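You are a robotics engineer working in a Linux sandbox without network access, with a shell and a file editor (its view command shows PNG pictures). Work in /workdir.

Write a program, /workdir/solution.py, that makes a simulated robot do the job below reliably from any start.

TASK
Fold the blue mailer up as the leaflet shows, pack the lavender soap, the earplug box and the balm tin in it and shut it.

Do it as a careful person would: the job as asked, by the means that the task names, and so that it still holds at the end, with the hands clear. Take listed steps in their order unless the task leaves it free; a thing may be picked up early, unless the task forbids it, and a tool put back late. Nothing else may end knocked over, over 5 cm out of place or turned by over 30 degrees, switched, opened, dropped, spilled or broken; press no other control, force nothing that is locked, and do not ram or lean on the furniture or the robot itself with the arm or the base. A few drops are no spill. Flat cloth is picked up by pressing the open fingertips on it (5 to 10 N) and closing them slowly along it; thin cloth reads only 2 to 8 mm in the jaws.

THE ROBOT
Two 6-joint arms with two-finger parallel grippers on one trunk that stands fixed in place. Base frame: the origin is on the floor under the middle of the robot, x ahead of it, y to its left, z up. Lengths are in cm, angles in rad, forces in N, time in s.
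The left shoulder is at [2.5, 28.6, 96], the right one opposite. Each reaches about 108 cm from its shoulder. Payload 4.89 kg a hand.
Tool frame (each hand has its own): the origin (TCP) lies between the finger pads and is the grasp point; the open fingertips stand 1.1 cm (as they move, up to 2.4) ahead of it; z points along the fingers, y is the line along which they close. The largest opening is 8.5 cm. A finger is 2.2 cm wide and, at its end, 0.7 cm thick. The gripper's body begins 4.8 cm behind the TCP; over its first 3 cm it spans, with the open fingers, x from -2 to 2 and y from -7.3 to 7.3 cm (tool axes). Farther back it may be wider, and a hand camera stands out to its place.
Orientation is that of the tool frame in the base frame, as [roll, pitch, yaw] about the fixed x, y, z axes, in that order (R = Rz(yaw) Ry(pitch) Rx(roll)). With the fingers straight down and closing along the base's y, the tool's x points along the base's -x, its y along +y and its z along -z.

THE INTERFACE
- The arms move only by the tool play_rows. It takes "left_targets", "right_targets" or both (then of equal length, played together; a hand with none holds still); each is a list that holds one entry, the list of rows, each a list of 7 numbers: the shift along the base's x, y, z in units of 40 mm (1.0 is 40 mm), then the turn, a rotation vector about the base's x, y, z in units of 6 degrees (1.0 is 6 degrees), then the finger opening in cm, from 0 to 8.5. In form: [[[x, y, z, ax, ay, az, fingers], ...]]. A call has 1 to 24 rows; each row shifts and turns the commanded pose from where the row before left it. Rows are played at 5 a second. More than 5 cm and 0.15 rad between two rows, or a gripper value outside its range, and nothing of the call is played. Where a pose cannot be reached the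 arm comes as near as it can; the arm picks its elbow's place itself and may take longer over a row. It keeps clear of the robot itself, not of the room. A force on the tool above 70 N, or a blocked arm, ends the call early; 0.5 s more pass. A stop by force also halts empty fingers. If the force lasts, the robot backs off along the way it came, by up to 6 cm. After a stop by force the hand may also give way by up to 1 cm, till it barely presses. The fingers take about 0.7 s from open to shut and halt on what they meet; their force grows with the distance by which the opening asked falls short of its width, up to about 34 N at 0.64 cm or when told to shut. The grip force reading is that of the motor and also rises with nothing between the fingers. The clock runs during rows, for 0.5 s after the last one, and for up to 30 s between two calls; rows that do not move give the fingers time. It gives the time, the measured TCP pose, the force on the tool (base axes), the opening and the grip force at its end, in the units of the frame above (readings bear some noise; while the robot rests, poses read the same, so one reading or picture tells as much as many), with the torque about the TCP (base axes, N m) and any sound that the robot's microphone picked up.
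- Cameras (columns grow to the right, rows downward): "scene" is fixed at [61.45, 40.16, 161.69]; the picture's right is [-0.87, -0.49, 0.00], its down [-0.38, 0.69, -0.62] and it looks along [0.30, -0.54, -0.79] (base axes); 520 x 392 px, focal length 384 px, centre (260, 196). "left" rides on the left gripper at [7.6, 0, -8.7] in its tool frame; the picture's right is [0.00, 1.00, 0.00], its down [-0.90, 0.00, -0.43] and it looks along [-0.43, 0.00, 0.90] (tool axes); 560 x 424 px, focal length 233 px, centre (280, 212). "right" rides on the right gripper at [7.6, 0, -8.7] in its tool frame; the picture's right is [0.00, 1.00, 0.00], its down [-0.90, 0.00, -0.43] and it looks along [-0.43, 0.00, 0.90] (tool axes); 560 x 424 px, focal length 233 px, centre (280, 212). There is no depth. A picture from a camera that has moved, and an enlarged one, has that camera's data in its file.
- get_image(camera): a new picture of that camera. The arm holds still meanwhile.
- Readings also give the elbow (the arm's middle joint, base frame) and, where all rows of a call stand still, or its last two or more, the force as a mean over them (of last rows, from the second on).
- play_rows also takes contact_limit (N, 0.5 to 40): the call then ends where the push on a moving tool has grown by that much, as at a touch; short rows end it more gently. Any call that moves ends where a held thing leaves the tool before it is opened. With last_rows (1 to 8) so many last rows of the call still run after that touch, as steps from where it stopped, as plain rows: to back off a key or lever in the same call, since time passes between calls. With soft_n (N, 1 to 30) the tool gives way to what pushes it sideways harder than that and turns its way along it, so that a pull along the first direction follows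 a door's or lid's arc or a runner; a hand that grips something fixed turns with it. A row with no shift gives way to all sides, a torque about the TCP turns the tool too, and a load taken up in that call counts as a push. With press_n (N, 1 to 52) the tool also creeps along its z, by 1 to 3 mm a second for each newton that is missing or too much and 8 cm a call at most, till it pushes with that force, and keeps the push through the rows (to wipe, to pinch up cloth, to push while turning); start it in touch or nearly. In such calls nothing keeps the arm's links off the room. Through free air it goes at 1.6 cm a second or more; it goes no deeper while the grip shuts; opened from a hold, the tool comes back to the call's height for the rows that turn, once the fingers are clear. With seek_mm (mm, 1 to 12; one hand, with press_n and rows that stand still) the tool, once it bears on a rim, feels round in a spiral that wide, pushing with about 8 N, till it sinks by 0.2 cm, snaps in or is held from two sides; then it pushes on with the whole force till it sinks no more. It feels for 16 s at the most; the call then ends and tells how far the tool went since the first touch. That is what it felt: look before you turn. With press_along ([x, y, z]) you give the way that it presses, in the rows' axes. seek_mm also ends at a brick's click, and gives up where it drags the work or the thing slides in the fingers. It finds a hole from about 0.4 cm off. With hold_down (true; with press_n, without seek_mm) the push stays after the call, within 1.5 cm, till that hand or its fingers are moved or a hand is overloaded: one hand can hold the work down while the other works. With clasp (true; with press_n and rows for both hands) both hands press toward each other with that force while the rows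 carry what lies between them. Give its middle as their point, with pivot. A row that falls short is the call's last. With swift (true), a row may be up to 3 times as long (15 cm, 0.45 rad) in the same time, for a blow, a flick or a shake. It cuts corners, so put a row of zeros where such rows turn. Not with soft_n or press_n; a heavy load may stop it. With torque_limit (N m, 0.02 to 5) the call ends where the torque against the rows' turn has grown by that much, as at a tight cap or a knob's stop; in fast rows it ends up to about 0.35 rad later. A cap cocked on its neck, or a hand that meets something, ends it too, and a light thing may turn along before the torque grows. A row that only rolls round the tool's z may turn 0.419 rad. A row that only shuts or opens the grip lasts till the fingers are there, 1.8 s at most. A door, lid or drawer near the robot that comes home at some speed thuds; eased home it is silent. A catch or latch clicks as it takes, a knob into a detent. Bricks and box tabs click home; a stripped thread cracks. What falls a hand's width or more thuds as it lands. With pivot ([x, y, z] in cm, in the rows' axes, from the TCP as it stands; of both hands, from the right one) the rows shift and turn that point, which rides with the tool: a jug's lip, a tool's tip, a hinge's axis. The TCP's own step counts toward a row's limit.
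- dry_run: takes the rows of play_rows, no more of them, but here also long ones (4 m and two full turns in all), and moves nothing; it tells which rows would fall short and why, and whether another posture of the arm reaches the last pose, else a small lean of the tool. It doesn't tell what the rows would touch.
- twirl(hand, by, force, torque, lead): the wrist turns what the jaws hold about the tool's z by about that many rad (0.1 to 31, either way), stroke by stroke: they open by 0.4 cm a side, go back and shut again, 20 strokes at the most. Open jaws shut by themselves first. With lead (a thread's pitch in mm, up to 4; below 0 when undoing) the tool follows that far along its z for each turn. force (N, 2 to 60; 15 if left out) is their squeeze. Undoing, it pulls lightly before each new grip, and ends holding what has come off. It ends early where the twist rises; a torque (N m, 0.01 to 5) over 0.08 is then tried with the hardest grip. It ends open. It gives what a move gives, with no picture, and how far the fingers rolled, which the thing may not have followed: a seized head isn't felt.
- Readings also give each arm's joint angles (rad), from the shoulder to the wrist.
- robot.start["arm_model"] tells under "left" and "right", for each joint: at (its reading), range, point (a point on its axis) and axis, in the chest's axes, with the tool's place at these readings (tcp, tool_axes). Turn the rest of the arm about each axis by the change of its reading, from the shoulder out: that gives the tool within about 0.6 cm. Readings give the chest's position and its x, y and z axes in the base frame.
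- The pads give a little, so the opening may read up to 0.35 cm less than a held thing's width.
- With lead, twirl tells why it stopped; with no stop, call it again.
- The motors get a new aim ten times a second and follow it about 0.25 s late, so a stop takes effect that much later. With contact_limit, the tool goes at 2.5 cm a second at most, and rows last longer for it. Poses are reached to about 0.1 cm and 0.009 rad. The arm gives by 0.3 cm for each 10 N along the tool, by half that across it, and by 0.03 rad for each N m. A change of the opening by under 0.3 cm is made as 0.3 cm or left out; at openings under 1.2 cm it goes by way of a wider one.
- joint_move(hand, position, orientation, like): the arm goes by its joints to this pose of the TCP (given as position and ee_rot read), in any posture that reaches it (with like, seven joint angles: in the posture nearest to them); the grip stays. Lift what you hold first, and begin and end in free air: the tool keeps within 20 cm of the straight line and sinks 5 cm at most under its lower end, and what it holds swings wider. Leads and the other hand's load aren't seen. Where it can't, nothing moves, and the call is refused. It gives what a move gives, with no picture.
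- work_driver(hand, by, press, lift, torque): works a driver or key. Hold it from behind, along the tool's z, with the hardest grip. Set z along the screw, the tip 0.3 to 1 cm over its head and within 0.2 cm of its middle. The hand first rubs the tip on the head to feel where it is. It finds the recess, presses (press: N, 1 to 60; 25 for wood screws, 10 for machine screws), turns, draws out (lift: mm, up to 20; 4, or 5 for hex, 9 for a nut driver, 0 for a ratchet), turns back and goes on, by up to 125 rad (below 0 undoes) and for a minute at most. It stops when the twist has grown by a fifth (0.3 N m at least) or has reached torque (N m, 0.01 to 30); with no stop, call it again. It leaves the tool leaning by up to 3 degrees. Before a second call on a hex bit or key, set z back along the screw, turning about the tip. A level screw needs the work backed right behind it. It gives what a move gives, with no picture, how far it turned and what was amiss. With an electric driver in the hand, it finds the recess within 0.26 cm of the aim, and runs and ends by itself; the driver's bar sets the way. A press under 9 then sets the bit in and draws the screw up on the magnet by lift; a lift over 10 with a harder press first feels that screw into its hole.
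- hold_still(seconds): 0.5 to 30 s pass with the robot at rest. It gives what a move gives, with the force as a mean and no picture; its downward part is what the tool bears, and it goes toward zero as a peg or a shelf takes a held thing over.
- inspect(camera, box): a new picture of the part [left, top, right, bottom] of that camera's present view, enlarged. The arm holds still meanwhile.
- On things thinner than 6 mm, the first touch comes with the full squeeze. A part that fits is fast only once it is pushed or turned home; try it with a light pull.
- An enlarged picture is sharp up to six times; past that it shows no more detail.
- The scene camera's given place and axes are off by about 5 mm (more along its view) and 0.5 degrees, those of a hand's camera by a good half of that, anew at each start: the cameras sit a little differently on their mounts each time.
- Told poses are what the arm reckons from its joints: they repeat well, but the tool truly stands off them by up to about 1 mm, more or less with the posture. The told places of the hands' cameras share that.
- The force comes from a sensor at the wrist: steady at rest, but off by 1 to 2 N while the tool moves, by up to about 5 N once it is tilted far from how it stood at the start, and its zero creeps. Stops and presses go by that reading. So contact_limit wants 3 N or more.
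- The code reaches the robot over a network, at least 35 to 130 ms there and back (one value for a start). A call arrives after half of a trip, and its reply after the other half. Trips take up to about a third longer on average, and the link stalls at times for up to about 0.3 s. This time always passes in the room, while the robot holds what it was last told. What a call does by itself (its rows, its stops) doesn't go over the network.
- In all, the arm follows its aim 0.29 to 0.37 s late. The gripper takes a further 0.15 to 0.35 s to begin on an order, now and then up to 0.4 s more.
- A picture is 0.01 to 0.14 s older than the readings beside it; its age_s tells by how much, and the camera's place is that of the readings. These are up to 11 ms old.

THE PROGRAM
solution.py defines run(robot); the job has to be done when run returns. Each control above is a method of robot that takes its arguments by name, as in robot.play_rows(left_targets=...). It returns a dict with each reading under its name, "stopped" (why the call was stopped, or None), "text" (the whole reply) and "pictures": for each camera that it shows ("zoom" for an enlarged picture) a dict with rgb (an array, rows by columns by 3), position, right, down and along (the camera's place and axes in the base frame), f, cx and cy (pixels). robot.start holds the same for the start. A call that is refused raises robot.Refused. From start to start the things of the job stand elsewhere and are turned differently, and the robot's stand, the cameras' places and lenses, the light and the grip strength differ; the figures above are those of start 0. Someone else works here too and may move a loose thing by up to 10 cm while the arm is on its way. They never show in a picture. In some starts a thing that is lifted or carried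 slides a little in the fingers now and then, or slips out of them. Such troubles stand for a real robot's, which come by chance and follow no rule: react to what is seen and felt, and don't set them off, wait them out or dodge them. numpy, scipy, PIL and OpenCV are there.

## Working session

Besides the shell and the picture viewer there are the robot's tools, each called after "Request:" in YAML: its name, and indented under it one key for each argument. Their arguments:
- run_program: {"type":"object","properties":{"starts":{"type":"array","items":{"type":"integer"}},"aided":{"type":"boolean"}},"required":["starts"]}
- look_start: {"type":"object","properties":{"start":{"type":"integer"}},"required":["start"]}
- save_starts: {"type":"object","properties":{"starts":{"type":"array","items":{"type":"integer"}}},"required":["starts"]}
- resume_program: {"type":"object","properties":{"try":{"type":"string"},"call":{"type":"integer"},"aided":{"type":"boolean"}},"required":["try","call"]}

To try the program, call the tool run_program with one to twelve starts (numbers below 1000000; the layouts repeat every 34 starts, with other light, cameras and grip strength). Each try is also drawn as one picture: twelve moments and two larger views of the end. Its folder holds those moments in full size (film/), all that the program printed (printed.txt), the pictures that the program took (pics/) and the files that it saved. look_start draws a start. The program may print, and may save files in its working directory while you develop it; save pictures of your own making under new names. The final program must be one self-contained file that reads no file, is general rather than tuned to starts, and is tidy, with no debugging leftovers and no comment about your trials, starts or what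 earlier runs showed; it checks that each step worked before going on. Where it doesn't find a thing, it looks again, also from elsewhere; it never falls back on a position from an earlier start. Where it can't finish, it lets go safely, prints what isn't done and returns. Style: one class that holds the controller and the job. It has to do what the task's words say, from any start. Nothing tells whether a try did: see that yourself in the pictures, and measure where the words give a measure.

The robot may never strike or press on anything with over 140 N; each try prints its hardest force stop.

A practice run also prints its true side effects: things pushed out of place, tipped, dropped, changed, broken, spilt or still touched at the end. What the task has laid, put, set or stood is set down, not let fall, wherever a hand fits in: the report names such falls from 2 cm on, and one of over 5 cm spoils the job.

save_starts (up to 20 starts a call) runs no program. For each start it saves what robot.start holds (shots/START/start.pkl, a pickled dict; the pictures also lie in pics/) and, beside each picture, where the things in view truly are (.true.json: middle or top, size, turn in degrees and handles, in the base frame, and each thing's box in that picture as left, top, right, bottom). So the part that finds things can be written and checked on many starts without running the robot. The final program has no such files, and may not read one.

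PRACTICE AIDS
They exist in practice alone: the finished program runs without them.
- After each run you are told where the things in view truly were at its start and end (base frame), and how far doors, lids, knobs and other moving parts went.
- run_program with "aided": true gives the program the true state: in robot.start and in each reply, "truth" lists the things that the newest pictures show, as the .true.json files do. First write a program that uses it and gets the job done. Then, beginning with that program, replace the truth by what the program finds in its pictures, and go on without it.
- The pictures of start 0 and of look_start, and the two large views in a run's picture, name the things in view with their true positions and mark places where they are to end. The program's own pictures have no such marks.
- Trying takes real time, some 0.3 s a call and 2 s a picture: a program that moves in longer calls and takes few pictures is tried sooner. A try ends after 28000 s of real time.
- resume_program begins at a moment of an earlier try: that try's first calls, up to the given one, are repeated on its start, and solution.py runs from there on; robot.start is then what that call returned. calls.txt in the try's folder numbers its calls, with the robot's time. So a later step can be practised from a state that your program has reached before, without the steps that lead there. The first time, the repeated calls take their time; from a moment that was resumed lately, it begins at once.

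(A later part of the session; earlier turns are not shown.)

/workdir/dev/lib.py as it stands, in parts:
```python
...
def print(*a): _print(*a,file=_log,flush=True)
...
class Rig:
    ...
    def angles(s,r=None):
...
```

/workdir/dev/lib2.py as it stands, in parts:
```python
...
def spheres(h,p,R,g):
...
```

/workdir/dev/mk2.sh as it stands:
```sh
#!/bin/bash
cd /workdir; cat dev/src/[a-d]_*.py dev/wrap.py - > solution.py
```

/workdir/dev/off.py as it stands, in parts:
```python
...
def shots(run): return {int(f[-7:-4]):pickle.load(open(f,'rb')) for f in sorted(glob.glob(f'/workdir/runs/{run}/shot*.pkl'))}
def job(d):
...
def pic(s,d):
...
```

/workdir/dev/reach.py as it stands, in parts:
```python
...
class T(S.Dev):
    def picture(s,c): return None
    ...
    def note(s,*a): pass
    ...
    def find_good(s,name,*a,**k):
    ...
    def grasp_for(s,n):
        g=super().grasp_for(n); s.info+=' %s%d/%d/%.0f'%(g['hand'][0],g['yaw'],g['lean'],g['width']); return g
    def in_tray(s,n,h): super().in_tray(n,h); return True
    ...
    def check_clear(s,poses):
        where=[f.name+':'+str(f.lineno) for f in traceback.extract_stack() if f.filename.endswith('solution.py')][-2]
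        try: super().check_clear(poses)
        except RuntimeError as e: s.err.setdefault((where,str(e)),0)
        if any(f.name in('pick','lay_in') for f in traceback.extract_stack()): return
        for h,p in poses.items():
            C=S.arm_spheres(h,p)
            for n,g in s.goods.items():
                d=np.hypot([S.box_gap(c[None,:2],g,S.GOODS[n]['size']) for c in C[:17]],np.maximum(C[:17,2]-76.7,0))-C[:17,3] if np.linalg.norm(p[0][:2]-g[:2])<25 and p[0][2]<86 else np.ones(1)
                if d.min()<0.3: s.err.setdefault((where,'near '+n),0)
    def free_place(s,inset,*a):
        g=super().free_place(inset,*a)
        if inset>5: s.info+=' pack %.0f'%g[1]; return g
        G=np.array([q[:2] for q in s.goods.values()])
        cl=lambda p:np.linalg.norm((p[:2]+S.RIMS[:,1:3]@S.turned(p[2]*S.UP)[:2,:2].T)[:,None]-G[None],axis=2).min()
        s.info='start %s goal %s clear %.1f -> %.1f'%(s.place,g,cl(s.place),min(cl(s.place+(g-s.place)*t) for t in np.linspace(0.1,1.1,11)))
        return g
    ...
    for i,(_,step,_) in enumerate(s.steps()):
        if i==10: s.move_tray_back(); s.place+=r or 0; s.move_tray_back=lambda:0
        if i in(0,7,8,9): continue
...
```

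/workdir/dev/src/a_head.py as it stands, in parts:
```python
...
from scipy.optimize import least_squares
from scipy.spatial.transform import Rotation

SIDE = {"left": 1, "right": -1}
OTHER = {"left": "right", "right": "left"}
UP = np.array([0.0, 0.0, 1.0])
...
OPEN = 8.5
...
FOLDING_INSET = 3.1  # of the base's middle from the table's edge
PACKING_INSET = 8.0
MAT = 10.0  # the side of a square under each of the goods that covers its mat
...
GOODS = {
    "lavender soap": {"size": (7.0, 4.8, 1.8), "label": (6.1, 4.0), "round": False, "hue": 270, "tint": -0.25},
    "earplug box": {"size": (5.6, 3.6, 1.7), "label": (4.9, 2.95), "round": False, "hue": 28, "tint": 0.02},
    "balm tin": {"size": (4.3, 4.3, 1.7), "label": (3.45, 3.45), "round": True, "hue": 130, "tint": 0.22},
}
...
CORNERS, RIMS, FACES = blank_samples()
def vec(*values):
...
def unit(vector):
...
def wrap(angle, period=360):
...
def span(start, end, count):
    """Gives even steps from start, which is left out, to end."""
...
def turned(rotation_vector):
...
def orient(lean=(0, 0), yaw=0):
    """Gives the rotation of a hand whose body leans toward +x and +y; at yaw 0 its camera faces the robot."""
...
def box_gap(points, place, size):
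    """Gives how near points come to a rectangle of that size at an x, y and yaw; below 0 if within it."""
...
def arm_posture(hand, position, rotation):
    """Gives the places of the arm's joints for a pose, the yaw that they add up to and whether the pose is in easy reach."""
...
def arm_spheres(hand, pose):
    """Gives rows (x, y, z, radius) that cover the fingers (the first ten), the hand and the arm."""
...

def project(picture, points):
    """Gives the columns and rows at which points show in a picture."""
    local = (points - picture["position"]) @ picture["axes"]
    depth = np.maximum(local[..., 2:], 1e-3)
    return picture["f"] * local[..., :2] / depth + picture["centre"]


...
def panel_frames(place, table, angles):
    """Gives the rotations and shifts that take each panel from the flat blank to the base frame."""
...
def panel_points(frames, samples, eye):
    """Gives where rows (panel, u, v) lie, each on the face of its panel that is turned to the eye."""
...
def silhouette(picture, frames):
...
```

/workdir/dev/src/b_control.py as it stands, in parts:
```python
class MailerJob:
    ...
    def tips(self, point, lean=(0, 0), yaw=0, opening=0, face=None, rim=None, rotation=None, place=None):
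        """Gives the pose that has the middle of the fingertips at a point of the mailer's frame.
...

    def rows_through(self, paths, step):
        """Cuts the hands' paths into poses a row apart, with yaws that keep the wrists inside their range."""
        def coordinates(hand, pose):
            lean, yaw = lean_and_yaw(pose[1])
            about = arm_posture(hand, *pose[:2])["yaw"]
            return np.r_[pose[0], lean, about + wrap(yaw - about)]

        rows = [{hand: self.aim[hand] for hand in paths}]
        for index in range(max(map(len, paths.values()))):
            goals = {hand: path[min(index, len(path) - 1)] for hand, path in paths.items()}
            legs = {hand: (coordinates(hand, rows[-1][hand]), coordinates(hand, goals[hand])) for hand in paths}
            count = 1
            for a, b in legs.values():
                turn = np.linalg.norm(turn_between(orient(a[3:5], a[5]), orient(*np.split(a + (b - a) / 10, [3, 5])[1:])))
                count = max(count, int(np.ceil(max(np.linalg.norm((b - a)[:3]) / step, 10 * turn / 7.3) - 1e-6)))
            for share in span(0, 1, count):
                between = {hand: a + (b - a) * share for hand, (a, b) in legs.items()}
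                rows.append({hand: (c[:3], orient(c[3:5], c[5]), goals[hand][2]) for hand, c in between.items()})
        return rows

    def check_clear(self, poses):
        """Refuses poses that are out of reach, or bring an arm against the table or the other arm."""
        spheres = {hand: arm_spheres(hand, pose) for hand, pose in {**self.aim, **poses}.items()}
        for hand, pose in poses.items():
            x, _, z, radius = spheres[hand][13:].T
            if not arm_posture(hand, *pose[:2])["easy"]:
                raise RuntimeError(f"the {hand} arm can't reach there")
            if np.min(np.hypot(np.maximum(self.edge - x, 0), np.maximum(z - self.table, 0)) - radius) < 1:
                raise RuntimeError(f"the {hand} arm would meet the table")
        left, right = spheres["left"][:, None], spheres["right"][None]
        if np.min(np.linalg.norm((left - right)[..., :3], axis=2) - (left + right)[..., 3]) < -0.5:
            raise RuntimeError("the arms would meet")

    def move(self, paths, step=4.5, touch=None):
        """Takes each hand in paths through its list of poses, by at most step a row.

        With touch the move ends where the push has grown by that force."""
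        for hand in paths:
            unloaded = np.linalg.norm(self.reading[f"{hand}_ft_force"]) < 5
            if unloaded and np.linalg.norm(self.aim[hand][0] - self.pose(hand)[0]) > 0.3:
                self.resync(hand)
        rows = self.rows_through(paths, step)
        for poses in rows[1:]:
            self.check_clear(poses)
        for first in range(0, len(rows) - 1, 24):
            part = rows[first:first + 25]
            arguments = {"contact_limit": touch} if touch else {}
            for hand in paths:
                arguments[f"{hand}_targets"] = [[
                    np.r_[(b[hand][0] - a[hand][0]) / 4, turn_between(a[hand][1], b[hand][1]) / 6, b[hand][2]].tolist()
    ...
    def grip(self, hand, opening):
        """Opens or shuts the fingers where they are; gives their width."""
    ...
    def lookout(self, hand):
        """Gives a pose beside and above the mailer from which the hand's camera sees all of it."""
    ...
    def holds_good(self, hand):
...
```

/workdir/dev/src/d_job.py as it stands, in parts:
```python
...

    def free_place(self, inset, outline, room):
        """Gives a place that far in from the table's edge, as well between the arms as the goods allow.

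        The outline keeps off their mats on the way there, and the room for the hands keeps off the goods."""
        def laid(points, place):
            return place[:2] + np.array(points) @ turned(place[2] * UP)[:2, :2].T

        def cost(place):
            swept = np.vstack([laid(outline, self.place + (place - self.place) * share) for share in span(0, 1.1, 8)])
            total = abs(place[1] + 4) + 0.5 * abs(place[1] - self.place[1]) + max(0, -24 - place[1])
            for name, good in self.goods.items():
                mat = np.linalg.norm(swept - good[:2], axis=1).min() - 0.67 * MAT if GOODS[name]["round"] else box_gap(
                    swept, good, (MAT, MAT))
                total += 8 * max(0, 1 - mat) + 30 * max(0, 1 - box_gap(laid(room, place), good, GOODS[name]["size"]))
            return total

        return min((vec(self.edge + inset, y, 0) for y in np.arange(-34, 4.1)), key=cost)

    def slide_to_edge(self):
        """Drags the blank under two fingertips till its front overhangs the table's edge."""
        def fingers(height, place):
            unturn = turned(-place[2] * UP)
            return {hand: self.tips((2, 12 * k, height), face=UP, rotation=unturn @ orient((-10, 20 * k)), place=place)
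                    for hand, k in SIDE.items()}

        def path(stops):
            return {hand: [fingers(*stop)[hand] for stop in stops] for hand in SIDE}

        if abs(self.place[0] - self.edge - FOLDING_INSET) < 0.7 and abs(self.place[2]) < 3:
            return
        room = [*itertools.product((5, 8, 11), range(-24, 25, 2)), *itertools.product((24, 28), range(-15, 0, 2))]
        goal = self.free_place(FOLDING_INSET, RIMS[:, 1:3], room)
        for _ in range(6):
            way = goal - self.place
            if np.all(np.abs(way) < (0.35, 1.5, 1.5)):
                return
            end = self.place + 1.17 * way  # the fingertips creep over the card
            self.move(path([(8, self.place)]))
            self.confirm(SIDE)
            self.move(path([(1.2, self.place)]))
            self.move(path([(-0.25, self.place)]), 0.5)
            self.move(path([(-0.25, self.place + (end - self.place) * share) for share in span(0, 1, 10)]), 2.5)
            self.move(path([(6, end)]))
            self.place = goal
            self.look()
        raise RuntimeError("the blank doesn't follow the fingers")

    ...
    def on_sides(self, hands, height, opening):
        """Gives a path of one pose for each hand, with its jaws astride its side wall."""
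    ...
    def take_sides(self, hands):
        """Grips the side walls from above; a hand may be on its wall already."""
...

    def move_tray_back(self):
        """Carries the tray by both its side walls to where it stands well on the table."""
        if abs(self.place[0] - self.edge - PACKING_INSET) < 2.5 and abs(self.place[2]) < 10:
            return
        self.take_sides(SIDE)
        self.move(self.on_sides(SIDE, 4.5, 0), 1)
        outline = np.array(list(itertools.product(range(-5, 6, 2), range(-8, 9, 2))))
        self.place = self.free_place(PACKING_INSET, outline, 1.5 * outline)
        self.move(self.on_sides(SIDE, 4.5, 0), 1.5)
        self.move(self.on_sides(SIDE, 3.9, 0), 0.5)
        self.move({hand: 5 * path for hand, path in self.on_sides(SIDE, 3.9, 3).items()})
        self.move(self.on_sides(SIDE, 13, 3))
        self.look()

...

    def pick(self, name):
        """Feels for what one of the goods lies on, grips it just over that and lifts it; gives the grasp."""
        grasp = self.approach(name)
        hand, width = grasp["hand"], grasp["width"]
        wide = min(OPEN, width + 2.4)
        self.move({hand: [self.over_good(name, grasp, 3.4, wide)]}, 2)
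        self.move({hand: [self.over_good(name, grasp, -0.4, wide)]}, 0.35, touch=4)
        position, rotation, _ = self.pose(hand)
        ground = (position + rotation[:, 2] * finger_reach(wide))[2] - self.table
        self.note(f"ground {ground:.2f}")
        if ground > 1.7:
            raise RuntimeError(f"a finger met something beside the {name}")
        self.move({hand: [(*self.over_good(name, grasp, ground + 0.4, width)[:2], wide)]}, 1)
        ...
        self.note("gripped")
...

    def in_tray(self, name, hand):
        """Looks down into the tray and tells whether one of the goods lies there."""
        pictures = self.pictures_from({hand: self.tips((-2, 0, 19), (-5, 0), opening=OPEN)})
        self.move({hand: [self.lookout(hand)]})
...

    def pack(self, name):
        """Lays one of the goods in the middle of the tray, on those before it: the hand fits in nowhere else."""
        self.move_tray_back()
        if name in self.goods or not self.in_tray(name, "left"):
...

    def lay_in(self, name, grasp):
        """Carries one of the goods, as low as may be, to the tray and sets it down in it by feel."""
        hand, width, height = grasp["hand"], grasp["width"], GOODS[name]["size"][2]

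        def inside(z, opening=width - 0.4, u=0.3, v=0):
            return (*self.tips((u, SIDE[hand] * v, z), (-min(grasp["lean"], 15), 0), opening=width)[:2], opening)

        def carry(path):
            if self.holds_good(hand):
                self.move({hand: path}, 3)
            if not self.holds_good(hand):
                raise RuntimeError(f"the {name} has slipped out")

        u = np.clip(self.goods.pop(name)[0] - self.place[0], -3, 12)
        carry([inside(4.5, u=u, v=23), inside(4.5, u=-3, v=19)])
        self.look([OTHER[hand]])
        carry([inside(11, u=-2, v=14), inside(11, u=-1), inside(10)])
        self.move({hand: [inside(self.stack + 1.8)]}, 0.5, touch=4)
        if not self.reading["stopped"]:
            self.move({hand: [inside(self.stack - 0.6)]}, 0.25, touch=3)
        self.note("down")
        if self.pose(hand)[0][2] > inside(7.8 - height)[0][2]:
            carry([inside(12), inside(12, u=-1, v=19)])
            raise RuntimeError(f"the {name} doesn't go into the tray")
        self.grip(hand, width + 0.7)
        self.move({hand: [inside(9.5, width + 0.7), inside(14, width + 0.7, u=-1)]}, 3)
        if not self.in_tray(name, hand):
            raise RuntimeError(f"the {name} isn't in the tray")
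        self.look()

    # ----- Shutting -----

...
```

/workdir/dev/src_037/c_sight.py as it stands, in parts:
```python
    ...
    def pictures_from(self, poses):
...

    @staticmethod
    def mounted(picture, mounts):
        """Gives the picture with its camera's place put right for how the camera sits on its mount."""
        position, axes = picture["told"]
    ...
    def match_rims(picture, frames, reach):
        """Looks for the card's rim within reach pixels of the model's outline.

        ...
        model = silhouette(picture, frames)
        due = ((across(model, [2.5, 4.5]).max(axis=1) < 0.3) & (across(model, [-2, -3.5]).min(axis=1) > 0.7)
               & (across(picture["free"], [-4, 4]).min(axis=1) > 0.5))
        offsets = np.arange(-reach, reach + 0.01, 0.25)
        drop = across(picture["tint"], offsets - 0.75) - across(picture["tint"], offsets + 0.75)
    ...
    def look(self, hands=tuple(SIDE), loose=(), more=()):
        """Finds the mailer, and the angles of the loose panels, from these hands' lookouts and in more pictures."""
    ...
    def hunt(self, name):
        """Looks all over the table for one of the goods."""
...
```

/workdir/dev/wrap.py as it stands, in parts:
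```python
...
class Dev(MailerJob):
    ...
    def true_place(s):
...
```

```bash
cd /workdir && sed -n '/== pack/,$p' runs/041_start15/log.txt | cut -c1-150 | sed 's/; the commanded pose .*//' | head -52; cat dev/looks.py | head -40
```

```text
== pack ('lavender soap',) #141
   share 0.94
#155 t=356 look FW=88 BW=88 |  | d 0.1 -0.1 0 | L -4 2 -1 w0.00 R 1 0 1 w0.00
#158 t=362 lavender soap seen [ 79.53  12.42 -24.14] |  | d 0.1 -0.1 0 | L -1 -0 -0 w7.21 R 0 1 1 w0.00
#160 t=364 lavender soap seen [ 79.53  12.46 -24.27] |  | d -2.2 -7.3 -12 | L -1 -0 -0 w7.21 R 0 0 1 w0.00
   #162 stopped in row 9 (left hand): touch
#162 t=367 ground 1.03 |  | d -2.2 -8.6 -15 | L -1 -1 0 w7.24 R 1 0 0 w0.00
#164 t=370 gripped |  | d -2.2 -8.6 -15 | L -1 -0 -1 w4.79 R 1 0 0 w0.00
   share 0.30
   share 0.59
   share 0.59
   share 0.58
   share 0.69
   share 0.70
#172 t=380 TROUBLE the mailer isn't seen as it should be |  | d 0.5 -0.1 -1 | L -0 -0 -1 w4.79 R 0 1 0 w0.00
   #173 stopped in row 12 (left hand): touch
   share 0.76
#179 t=393 look FW=88 BW=88 |  | d 0.1 -0.1 0 | L -4 2 -1 w0.00 R 0 1 1 w0.00
#181 t=398 confirm 62/63 |  | d 0.1 -0.1 0 | L -0 -0 0 w3.01 R 1 0 1 w0.00
#185 t=408 confirm 74/77 |  | d 0.1 0.1 0 | L -0 -1 0 w0.94 R -1 -0 -1 w3.01
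   share 0.95
#195 t=427 look FW=88 BW=88 |  | d 0.1 -0.1 -0 | L -4 2 -1 w0.00 R 1 0 0 w0.00
#198 t=434 in tray [66.96 14.76 -0.74] |  | d 0.1 -0.1 -0 | L -3 2 -2 w0.00 R 1 0 1 w0.00
#198 t=434 in tray [66.96 14.76 -0.74] |  | d 0.1 -0.1 -0 | L -3 2 -2 w0.00 R 1 0 1 w0.00
#207 t=444 lavender soap seen [66.55 15.06 -0.93] |  | d 0.1 -0.1 -0 | L -1 -0 -0 w7.24 R 0 0 -0 w0.00
#209 t=446 lavender soap seen None |  | d 0.1 -0.1 -0 | L -0 -1 0 w7.24 R 0 0 -0 w0.00
#216 t=452 lavender soap seen [66.52 15.03 -0.67] |  | d 0.1 -0.1 -0 | L -1 -0 -0 w7.24 R -0 -0 -1 w0.00
#218 t=454 lavender soap seen [66.34 15.04 -0.88] |  | d 0.1 -0.1 -0 | L -0 -0 0 w7.24 R 0 0 -1 w0.00
   #220 stopped in row 7 (left hand): touch
#220 t=457 ground 1.88 |  | d 0.1 -0.1 -0 | L -0 -1 1 w7.24 R -0 0 -0 w0.00
#220 t=457 TROUBLE a finger met something beside the lavender soap |  | d 0.1 -0.1 -0 | L -0 -1 1 w7.24 R -0 0 -0 w0.00
   share 0.94
#229 t=474 look FW=88 BW=88 |  | d 0.0 -0.1 0 | L -4 2 -2 w0.00 R 1 1 1 w0.00
#232 t=479 lavender soap seen [68.46 20.13 -9.14] |  | d 0.0 -0.1 0 | L -1 -0 -0 w7.24 R 1 1 1 w0.00
#236 t=484 lavender soap seen [68.52 20.38 -9.4 ] |  | d 0.0 -0.1 0 | L -1 -0 -0 w7.24 R 1 1 1 w0.00
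#238 t=485 lavender soap seen [68.32 20.46 -9.36] |  | d 0.0 -0.1 0 | L -0 -1 0 w7.24 R 1 1 1 w0.00
   #240 stopped in row 11 (left hand): touch
#240 t=490 ground 0.15 |  | d 0.0 -0.1 0 | L -1 -1 0 w7.24 R 1 1 1 w0.00
#242 t=493 gripped |  | d 0.0 -0.1 0 | L -1 -1 -1 w4.79 R 1 1 1 w0.00
   share 0.93
#246 t=496 look FW=88 BW=88 |  | d 0.0 0.1 0 | L -1 -0 -0 w4.79 R 1 1 1 w0.00
   #249 stopped in row 8 (left hand): touch
#249 t=505 down |  | d 0.0 0.1 0 | L -1 -1 0 w4.79 R 0 1 0 w0.00
#254 t=514 in tray [71.01 -4.02 -0.02] |  | d 0.0 0.1 0 | L -4 1 -1 w0.00 R 1 2 0 w0.00
   share 0.93
#257 t=515 look FW=88 BW=88 |  | d 0.1 -0.1 0 | L -4 2 -2 w0.00 R 1 1 1 w0.00
== pack ('earplug box',) #257
#260 t=521 earplug box seen [ 83.09  20.41 -24.24] |  | d 0.1 -0.1 0 | L -0 -0 -1 w6.05 R -0 0 0 w0.00
#262 t=523 earplug box seen [ 83.12  20.42 -24.25] |  | d 0.1 -0.1 0 | L -1 -0 -0 w6.05 R 0 0 0 w0.00
   #264 stopped in row 9 (left hand): touch
#264 t=526 ground 1.05 |  | d 0.1 -0.1 0 | L -1 -0 0 w6.05 R 0 0 0 w0.00
#266 t=530 gripped |  | d 0.1 -0.1 0 | L -0 -0 -1 w3.57 R 0 0 1 w0.00
import sys,time; sys.path.insert(0,'/workdir/dev')
from off import *
def test(run,ks,loose):
    D=shots(run); d=D[ks[-1]]; s=job(d); P=[pic(s,D[k]) for k in ks]; t=time.time()
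    for n in loose: s.scan(P,n)
    sc={n:s.angles[n] for n in loose}
    sh=S.MailerJob.fit(s,P,loose); A=s.true_angles()
    print(run,ks,'share %.2f'%sh,s.true_place()-s.place,{n:(round(sc[n]),round(s.angles[n],1),round(A[n],1)) for n in loose},'%.1fs'%(time.time()-t))
if __name__=='__main__':
    r='032_start4'
    test(r,(31,32),()); test(r,(47,48),('back wall','lid')); test(r,(61,62),('front wall',)); test(r,(86,),('front wall','back wall')); test(r,(106,),()); test(r,(124,125),()); test(r,(215,),('flap','lid')); test(r,(221,),('left wing',)); test('033_start4',(28,30),('left wing',))
    test('032_start21',(211,),('left wing',))
```

```bash
cd /workdir && cat dev/off.py; cat > /tmp/v.py <<'P'
import sys; sys.path.insert(0,'/workdir/dev')
from off import *
import cv2
run=sys.argv[1]; D=shots(run); out=[]
for k in map(int,sys.argv[2:]):
    d=D[k]; s=job(d); P=pic(s,d)
    if 'blue mailer' in s.truth: s.place=s.true_place()
    fr=S.panel_frames(s.place,s.table,s.angles.values())
    m=s.match_rims(P,fr,2); im=P['rgb'].astype(np.uint8).copy()
    sil=S.silhouette(P,fr); im[cv2.Canny(np.uint8(sil*255),50,100)>0]=(255,255,0)
    for p in m[1]: cv2.circle(im,(int(p[0]),int(p[1])),2,(255,0,0),-1)
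    im[P['free']<0.5]//=2
    print(k,len(m[0]),m[3]); out.append(im)
cv2.imwrite('/workdir/view/a.png',np.hstack(out)[...,::-1])
P
cp /tmp/v.py dev/v.py; python3 dev/v.py 041_start15 172 178 179
```

```text
"""offline use of the vision on saved shots"""
import sys,os,glob,pickle; sys.path.insert(0,'/workdir'); sys.path.insert(0,'/workdir/dev')
os.makedirs('/tmp/fk',exist_ok=True); os.chdir('/tmp/fk')
import numpy as np, cv2, solution as S
from solution import *
class Stub:
    def __init__(r,d): r.start=dict(d['reading']); r.d=d
    def get_image(r,camera): return dict(r.d['reading'],pictures={camera:r.d['shot']},text='')
class Off(S.Dev):
    call=S.MailerJob.call
def shots(run): return {int(f[-7:-4]):pickle.load(open(f,'rb')) for f in sorted(glob.glob(f'/workdir/runs/{run}/shot*.pkl'))}
def job(d):
    s=Off(Stub(d)); s.truth=d['truth']; s.place=d['place'].copy(); s.angles=dict(d['angles']); s.mounts=d['mounts']
    for k in ('edge','goods'):
        if k in d: setattr(s,k,d[k])
    return s
def pic(s,d):
    s.robot=Stub(d); return s.picture(d['camera'])
def draw(s,p,reach=3,scale=1):
    fr=panel_frames(s.place,s.table,s.angles.values()); p=s.mounted(p,s.mounts)
    im=np.uint8(p['rgb'][:,:,::-1]*(0.6+0.4*p['free'][...,None])).copy()
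    im=cv2.resize(im,None,fx=scale,fy=scale,interpolation=cv2.INTER_CUBIC)
    px=(project(p,panel_points(fr,CORNERS,p['position']))+.5)*scale-.5
    for i in range(len(PANELS)): cv2.polylines(im,[np.int32(np.clip(px[CORNERS[:,0]==i],-9e3,9e3)*8)],True,(0,255,255),1,cv2.LINE_AA,3)
    r,q,n,due=s.match_rims(p,fr,reach)
    for a in (q+.5)*scale-.5: cv2.circle(im,tuple(np.int32(a*8)),12,(0,0,255),-1,cv2.LINE_AA,3)
    cv2.putText(im,f'{len(r)}/{due}',(5,20),0,0.7,(0,0,255),2)
    return im
def sheet(ims,cols,out='/workdir/view/a.png'):
    ims=list(ims)
    while len(ims)%cols: ims.append(0*ims[0])
    cv2.imwrite(out,np.vstack([np.hstack(ims[i:i+cols]) for i in range(0,len(ims),cols)]))
172 82 158
178 131 157
179 80 121
```

View /workdir/view/a.png

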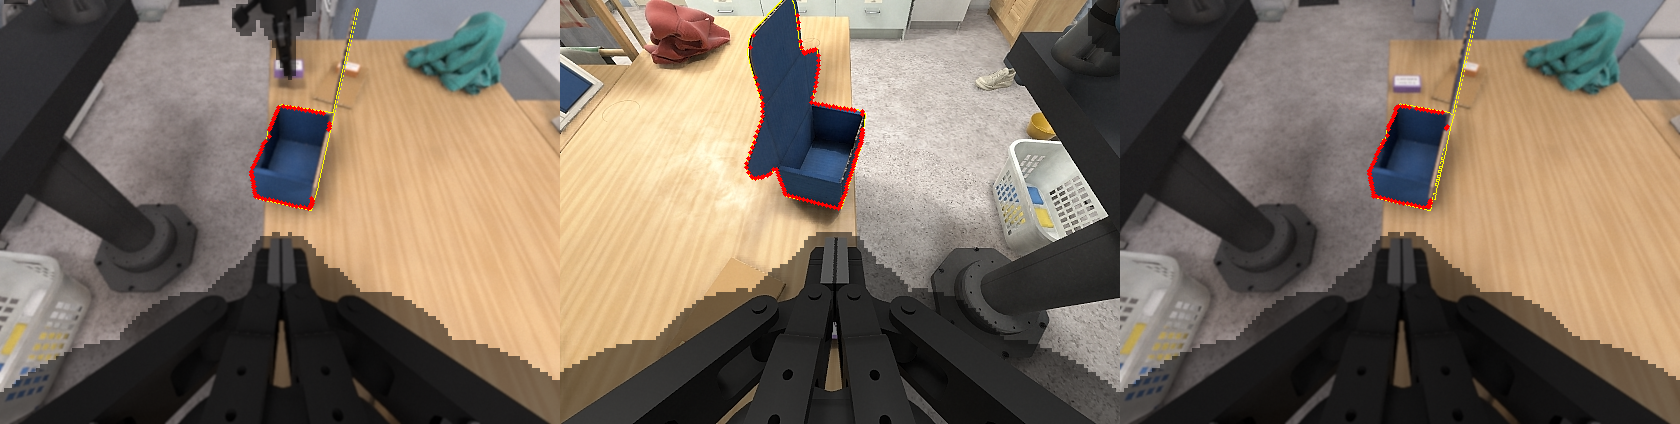

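```bash
cd /workdir
python3 - <<'P'
a=open('dev/src/a_head.py').read()
a=a.replace("from scipy.spatial.transform import Rotation","from scipy.spatial.distance import cdist\nfrom scipy.spatial.transform import Rotation")
open('dev/src/a_head.py','w').write(a)

b=open('dev/src/b_control.py').read()
b=b.replace('''    def rows_through(self, paths, step):
''','''    @staticmethod
    def rows_through(starts, paths, step):
''').replace("rows = [{hand: self.aim[hand] for hand in paths}]","rows = [{hand: starts[hand] for hand in paths}]")
b=b.replace("rows = self.rows_through(paths, step)","rows = self.rows_through(self.aim, paths, step)")
b=b.replace('''        left, right = spheres["left"][:, None], spheres["right"][None]
        if np.min(np.linalg.norm((left - right)[..., :3], axis=2) - (left + right)[..., 3]) < -0.5:
            raise RuntimeError("the arms would meet")
''','''        if sphere_gap(*spheres.values()) < -0.5:
            raise RuntimeError("the arms would meet")

    def passes_mailer(self, hand, path):
        """Tells whether a path lies in the hand's reach and keeps well off the mailer."""
        frames = panel_frames(self.place, self.table, self.angles.values())
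        card = np.pad(panel_points(frames, np.vstack([RIMS[:, :3], FACES]), 1000 * UP), ((0, 0), (0, 1)))
        poses = (row[hand] for row in self.rows_through({hand: path[0]}, {hand: path}, 2))
        return all(arm_posture(hand, *pose[:2])["easy"] and sphere_gap(arm_spheres(hand, pose), card) > 1.2
                   for pose in poses)
''')
open('dev/src/b_control.py','w').write(b)
a=open('dev/src/a_head.py').read()
a=a.replace('''def project(picture, points):''','''def sphere_gap(these, those):
    return np.min(cdist(these[:, :3], those[:, :3]) - these[:, 3:] - those[:, 3])


def project(picture, points):''')
open('dev/src/a_head.py','w').write(a)

c=open('dev/src/c_sight.py').read()
c=c.replace('''        due = ((across(model, [2.5, 4.5]).max(axis=1) < 0.3) & (across(model, [-2, -3.5]).min(axis=1) > 0.7)
               & (across(picture["free"], [-4, 4]).min(axis=1) > 0.5))
''','''        rays = points - picture["position"]
        edge_on = np.abs(np.sum(rays * rotations[:, :, 2], axis=1)) < 0.13 * np.linalg.norm(rays, axis=1)
        due = ((across(model, [2.5, 4.5]).max(axis=1) < 0.3) & (across(model, [-2, -3.5]).min(axis=1) > 0.7)
               & (across(picture["free"], [-4, 4]).min(axis=1) > 0.5) & ~edge_on)
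''')
open('dev/src/c_sight.py','w').write(c)

s=open('dev/src/d_job.py').read()
i=s.index('    def free_place('); j=s.index('    def slide_to_edge(')
s=s[:i]+'''    def free_place(self, inset, outline, room, margin):
        """Gives a place that far in from the table's edge, as well between the arms as the goods allow.

        The outline keeps off their mats on the way there, and the room for the hands a margin off the goods."""
        def laid(points, place):
            return place[:2] + np.array(points) @ turned(place[2] * UP)[:2, :2].T

        def cost(place):
            swept = np.vstack([laid(outline, self.place + (place - self.place) * share) for share in span(0, 1.1, 8)])
            total = abs(place[1] + 4) + 0.5 * abs(place[1] - self.place[1]) + max(0, -24 - place[1])
            for name, good in self.goods.items():
                if GOODS[name]["round"]:
                    mat = np.linalg.norm(swept - good[:2], axis=1).min() - 0.67 * MAT
                else:
                    mat = box_gap(swept, good, (MAT, MAT))
                crowding = max(0, margin - box_gap(laid(room, place), good, GOODS[name]["size"]))
                total += 8 * max(0, 1 - mat) + 30 * crowding / margin ** 0.7
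            return total

        return min((vec(self.edge + inset, y, 0) for y in np.arange(-34, 4.1)), key=cost)

'''+s[j:]
s=s.replace("self.free_place(FOLDING_INSET, RIMS[:, 1:3], room)","self.free_place(FOLDING_INSET, RIMS[:, 1:3], room, 1)")
i=s.index('    def move_tray_back('); j=s.index('    def pick(')
s=s[:i]+'''    def carry_tray(self):
        """Carries the tray by both its side walls to where it stands well on the table and clear of the goods."""
        self.take_sides(SIDE)
        self.move(self.on_sides(SIDE, 4.5, 0), 1)
        outline = list(itertools.product(range(-5, 6, 2), range(-8, 9, 2)))
        self.place = self.free_place(PACKING_INSET, outline, [(u, 0) for u in range(-4, 25, 2)], 21)
        self.place[1] = max(self.place[1], -29)  # beyond that the left arm can't reach the flap
        self.move(self.on_sides(SIDE, 4.5, 0), 1.5)
        self.move(self.on_sides(SIDE, 3.9, 0), 0.5)
        self.move({hand: 5 * path for hand, path in self.on_sides(SIDE, 3.9, 3).items()})
        self.move(self.on_sides(SIDE, 13, 3))
        self.look()

    def set_tray_right(self):
        if abs(self.place[0] - self.edge - PACKING_INSET) > 2.5 or abs(self.place[2]) > 10 or not -31 < self.place[1] < 6:
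            self.carry_tray()

    # ----- Packing -----

    def grasp_for(self, name):
        """Gives the hand that can fetch one of the goods, its yaw and lean and the width in its fingers, or None."""
        _, y, yaw = self.goods[name]
        length, width, _ = GOODS[name]["size"]
        ways = [(wrap(yaw + turn), length if turn % 180 else width) for turn in (0, 180, 90, 270)]
        if GOODS[name]["round"]:
            ways = [(turn, width) for turn in range(-90, 91, 15)]
        hands = sorted(SIDE, key=lambda hand: SIDE[hand] * (self.place[1] - y))
        ways.sort(key=lambda way: (way[1], abs(way[0])))
        for hand, (yaw, across), lean in itertools.product(hands, ways, (10, 15, 22)):
            grasp = {"hand": hand, "yaw": yaw, "lean": lean, "width": across}
            way_there = [self.over_good(name, grasp, height, min(OPEN, across + 2.4)) for height in (0, 4, 20)]
            way_back = [self.over_good(name, grasp, 4, across), *self.way_to_tray(name, grasp)]
            if self.passes_mailer(hand, [*way_there, self.lookout(hand)]) and self.passes_mailer(hand, way_back):
                return grasp
        return None

    def over_good(self, name, grasp, height, opening):
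        """Gives a grasp's pose with the fingertips at that height; higher up it draws back toward the arm."""
        x, y, _ = self.goods[name]
        back = 0.25 * max(0, height - 4) * unit((6 - x, 42 * SIDE[grasp["hand"]] - y, 0))
        rotation = turned(grasp["yaw"] * UP) @ orient((-grasp["lean"], 0))
        return self.tips(back + height * UP, opening=opening, rotation=rotation, place=(x, y, 0))

    def laden(self, grasp, height, u=0.3, aside=0, spare=-0.4):
        """Gives a pose of the hand that holds one of the goods square to the tray; spare widens its opening."""
        point = u, SIDE[grasp["hand"]] * aside, height
        position, rotation, _ = self.tips(point, (-min(grasp["lean"], 15), 0), opening=grasp["width"])
        return position, rotation, min(OPEN, grasp["width"] + spare)

    def way_to_tray(self, name, grasp):
        """Gives a path from one of the goods round the lid's wing to the tray's side, low over the table."""
        u, v, _ = vec(*(self.goods[name] - self.place)[:2], 0) @ turned(self.place[2] * UP)
        round_wing = [self.laden(grasp, 4.5, u, 27), self.laden(grasp, 4.5, -1, 25)] if u > 0 or abs(v) > 27 else []
        return [*round_wing, self.laden(grasp, 4.5, -1, 19)]

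    def approach(self, name):
        """Brings a hand close over one of the goods, following it if it has been moved; gives the grasp."""
        for _ in range(4):
            if name not in self.goods:
                self.hunt(name)
                self.look()
            grasp = self.grasp_for(name)
            if grasp is None:
                self.carry_tray()
                continue
            hand = grasp["hand"]
            self.move({hand: [self.over_good(name, grasp, 20, OPEN)]})
            for height in (15, 6):
                pose = self.over_good(name, grasp, height, min(OPEN, grasp["width"] + 2.4))
                seen = self.find_good(name, self.pictures_from({hand: pose}))
                self.note(f"{name} seen {seen}")
                change = None if seen is None else wrap(seen - self.goods[name], 180) * (1, 1, not GOODS[name]["round"])
                if seen is None or np.any(np.abs(change) > (1, 1, 10)):
                    break
                self.goods[name], grasp["yaw"] = seen, grasp["yaw"] + change[2]
            else:
                return grasp
            self.move({hand: [self.over_good(name, grasp, 20, OPEN)]})
            self.look([hand])
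            if seen is None:
                del self.goods[name]
            else:
                self.goods[name] = seen
        raise RuntimeError(f"the {name} can't be got at")

'''+s[j:]
s=s.replace("self.move_tray_back()","self.set_tray_right()")
i=s.index('    def lay_in('); j=s.index('    # ----- Shutting')
s=s[:i]+'''    def lay_in(self, name, grasp):
        """Carries one of the goods, as low as may be, to the tray and sets it down in it by feel."""
        hand, laden = grasp["hand"], partial(self.laden, grasp)

        def carry(path):
            if self.holds_good(hand):
                self.move({hand: path}, 3)
            if not self.holds_good(hand):
                raise RuntimeError(f"the {name} has slipped out")

        way = self.way_to_tray(name, grasp)
        del self.goods[name]
        carry(way)
        self.look([OTHER[hand]])
        carry([laden(11, -1.5, 15), laden(11, -1), laden(10)])
        self.move({hand: [laden(self.stack + 1.8)]}, 0.5, touch=4)
        if not self.reading["stopped"]:
            self.move({hand: [laden(self.stack - 0.6)]}, 0.25, touch=3)
        self.note("down")
        if self.pose(hand)[0][2] > laden(7.8 - GOODS[name]["size"][2])[0][2]:
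            carry([laden(12), laden(12, -1, 19)])
            raise RuntimeError(f"the {name} doesn't go into the tray")
        self.grip(hand, grasp["width"] + 0.7)
        self.move({hand: [laden(9.5, spare=0.7), laden(14, -1, spare=0.7)]}, 3)
        if not self.in_tray(name, hand):
            raise RuntimeError(f"the {name} isn't in the tray")
        self.look()

'''+s[j:]
open('dev/src/d_job.py','w').write(s)
r=open('dev/reach.py').read()
r=r.replace("if i==10: s.move_tray_back(); s.place+=r or 0; s.move_tray_back=lambda:0","if i==10: s.set_tray_right(); s.place+=r or 0; s.set_tray_right=lambda:0")
r=r.replace("g=super().grasp_for(n); s.info+=' %s%d/%d/%.0f'%(g['hand'][0],g['yaw'],g['lean'],g['width']); return g","g=super().grasp_for(n); s.info+=' %s%d/%d/%.0f@%.0f,%.0f'%(g['hand'][0],g['yaw'],g['lean'],g['width'],*(s.goods[n]-s.place)[:2]) if g else ' NONE'; return g")
r=r.replace("s.info='start %s goal %s clear %.1f -> %.1f'%(s.place,g,cl(s.place),min(cl(s.place+(g-s.place)*t) for t in np.linspace(0.1,1.1,11)))","s.info='fold %.0f'%g[1]")
open('dev/reach.py','w').write(r)
P
echo 'def run(robot): Dev(robot).go()' | dev/mk2.sh; (timeout 560 python3 dev/reach.py $(seq 0 16) > /tmp/r1 2>&1 & timeout 560 python3 dev/reach.py $(seq 17 33) >/tmp/r2 2>&1; wait); cat /tmp/r1 /tmp/r2 | cut -c1-260
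```

```text
0 62 fold -19 pack -12 l-72/10/5@9,28 l-72/10/4@1,25 r0/10/4@22,-39 t=577 []
1 57 fold -4 pack -4 l-84/10/5@12,35 l-84/10/4@4,34 r0/10/4@22,-26 t=579 []
2 57 fold -4 pack -4 l-26/10/5@20,33 l-26/10/4@16,25 r0/10/4@6,-40 t=573 []
3 57 fold -13 pack -5 l-73/10/5@0,25 l-73/10/4@9,28 r0/10/4@14,-45 t=578 []
4 57 fold -4 pack -4 l64/10/5@12,32 l64/10/4@5,36 r0/10/4@21,-32 t=571 []
5 57 fold -4 pack -4 l26/10/5@10,32 l26/10/4@6,40 r0/10/4@15,-34 t=570 []
6 57 fold -4 pack -4 l84/10/5@12,33 l84/10/4@3,34 r0/10/4@5,-36 t=571 []
7 62 fold -11 pack -20 l14/10/5@22,32 l14/15/4@24,24 r0/10/4@17,-31 t=572 []
8 62 fold -16 pack -12 l-37/10/5@11,32 l-37/10/4@6,24 r0/10/4@22,-38 t=574 []
9 62 fold -14 pack -9 l88/10/5@15,25 l-92/10/4@6,25 r0/10/4@14,-48 t=577 []
10 57 fold -15 pack -6 l-4/10/5@6,32 l-4/10/4@5,23 r0/10/4@21,-44 t=573 []
11 57 fold -33 pack -30 l-17/10/5@10,23 l-17/10/4@12,32 r0/10/4@9,-42 t=574 ["pictures_from:461 the left arm can't reach there"]
12 62 fold -12 pack -12 l-45/10/5@16,31 l-45/10/4@10,25 r0/10/4@10,-42 t=574 []
13 57 fold -4 pack -4 l78/10/5@4,35 l78/10/4@13,34 r0/10/4@13,-38 t=571 []
14 57 fold -4 pack -4 l-24/10/5@15,32 l-24/10/4@18,40 r0/10/4@17,-33 t=573 []
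15 62 fold -17 pack -13 l-24/10/5@10,25 l-24/10/4@13,33 r0/10/4@11,-38 t=572 []
16 62 fold -16 pack -17 l19/10/5@18,32 l19/10/4@21,24 r0/10/4@20,-39 t=571 []
17 57 fold -4 pack -4 l86/10/5@17,30 l86/10/4@26,30 r0/10/4@15,-36 t=573 []
18 57 fold -8 pack -4 l15/10/5@8,34 l15/10/4@10,26 r0/10/4@10,-40 t=570 []
19 57 fold -4 pack -4 l51/10/5@16,32 l51/10/4@9,37 r0/10/4@16,-37 t=571 []
20 57 fold -4 pack -4 l-73/10/5@6,33 l-73/10/4@15,35 r0/10/4@4,-33 t=576 []
21 62 fold -9 pack -10 l-60/10/5@23,29 l-60/10/4@15,24 r0/10/4@10,-43 t=577 []
22 62 fold -9 pack -13 l-72/10/5@11,25 l-72/10/4@20,28 r0/10/4@16,-40 t=578 []
23 62 fold -24 pack -13 l-10/10/5@4,32 l-10/10/4@2,23 r0/10/4@5,-41 t=571 []
24 62 fold -11 pack -13 l-41/10/5@12,25 l-41/10/4@17,32 r0/10/4@22,-42 t=575 []
25 57 fold -4 pack -6 l-16/10/5@21,24 l-16/10/4@23,33 r0/10/4@17,-36 t=573 []
26 62 fold -6 pack -10 l71/10/5@20,25 l71/10/4@12,28 r0/10/4@15,-46 t=573 []
27 57 fold -4 pack -7 l-8/10/5@24,32 l-8/10/4@23,24 r0/10/4@3,-34 t=571 []
28 57 fold -4 pack -4 l72/10/5@9,34 l72/10/4@18,32 r0/10/4@16,-32 t=572 []
29 57 fold -27 pack -33 l-30/10/5@21,21 l-30/10/4@25,28 r0/10/4@7,-42 t=575 ["pictures_from:461 the left arm can't reach there"]
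30 57 fold -4 pack -4 l-4/10/5@12,30 l-4/10/4@12,39 r0/10/4@6,-35 t=570 []
31 57 fold -4 pack -4 l-85/10/5@13,31 l-85/10/4@22,32 r0/10/4@10,-38 t=580 []
32 62 fold -13 pack -11 l-63/10/5@16,29 l-63/10/4@9,25 r0/10/4@22,-38 t=577 []
33 62 fold -9 pack -16 l-19/10/7@25,25 l71/10/4@16,28 r0/10/4@19,-38 t=573 []
```

```bash
cd /workdir && python3 - <<'P'
r=open('dev/reach.py').read()
r=r.replace("if f.filename.endswith('solution.py')][-2]","if f.filename.endswith('solution.py') and f.name not in('pictures_from','push','look')][-2]")
open('dev/reach.py','w').write(r)
s=open('dev/src/d_job.py').read()
s=s.replace("self.tips((-2, 0, 19), (-5, 0), opening=OPEN)","self.tips((-2, SIDE[hand], 19), (-6, 8 * SIDE[hand]), opening=OPEN)")
open('dev/src/d_job.py','w').write(s)
P
echo 'def run(robot): Dev(robot).go()' | dev/mk2.sh; timeout 560 python3 dev/reach.py 11 29 7; timeout 300 python3 dev/reach.py sweep 62,-29 57,-29,0,-2,0 62,-27,2,0,8
```

```text
11 57 fold -33 pack -30 l-17/10/5@10,23 l-17/10/4@12,32 r0/10/4@9,-42 t=575 []
29 57 fold -27 pack -33 l-30/10/5@21,21 l-30/10/4@25,28 r0/10/4@7,-42 t=575 []
7 62 fold -11 pack -20 l14/10/5@22,32 l14/15/4@24,24 r0/10/4@17,-31 t=572 []
62,-29 []
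57,-29,0,-2,0 []
62,-27,2,0,8 []
```

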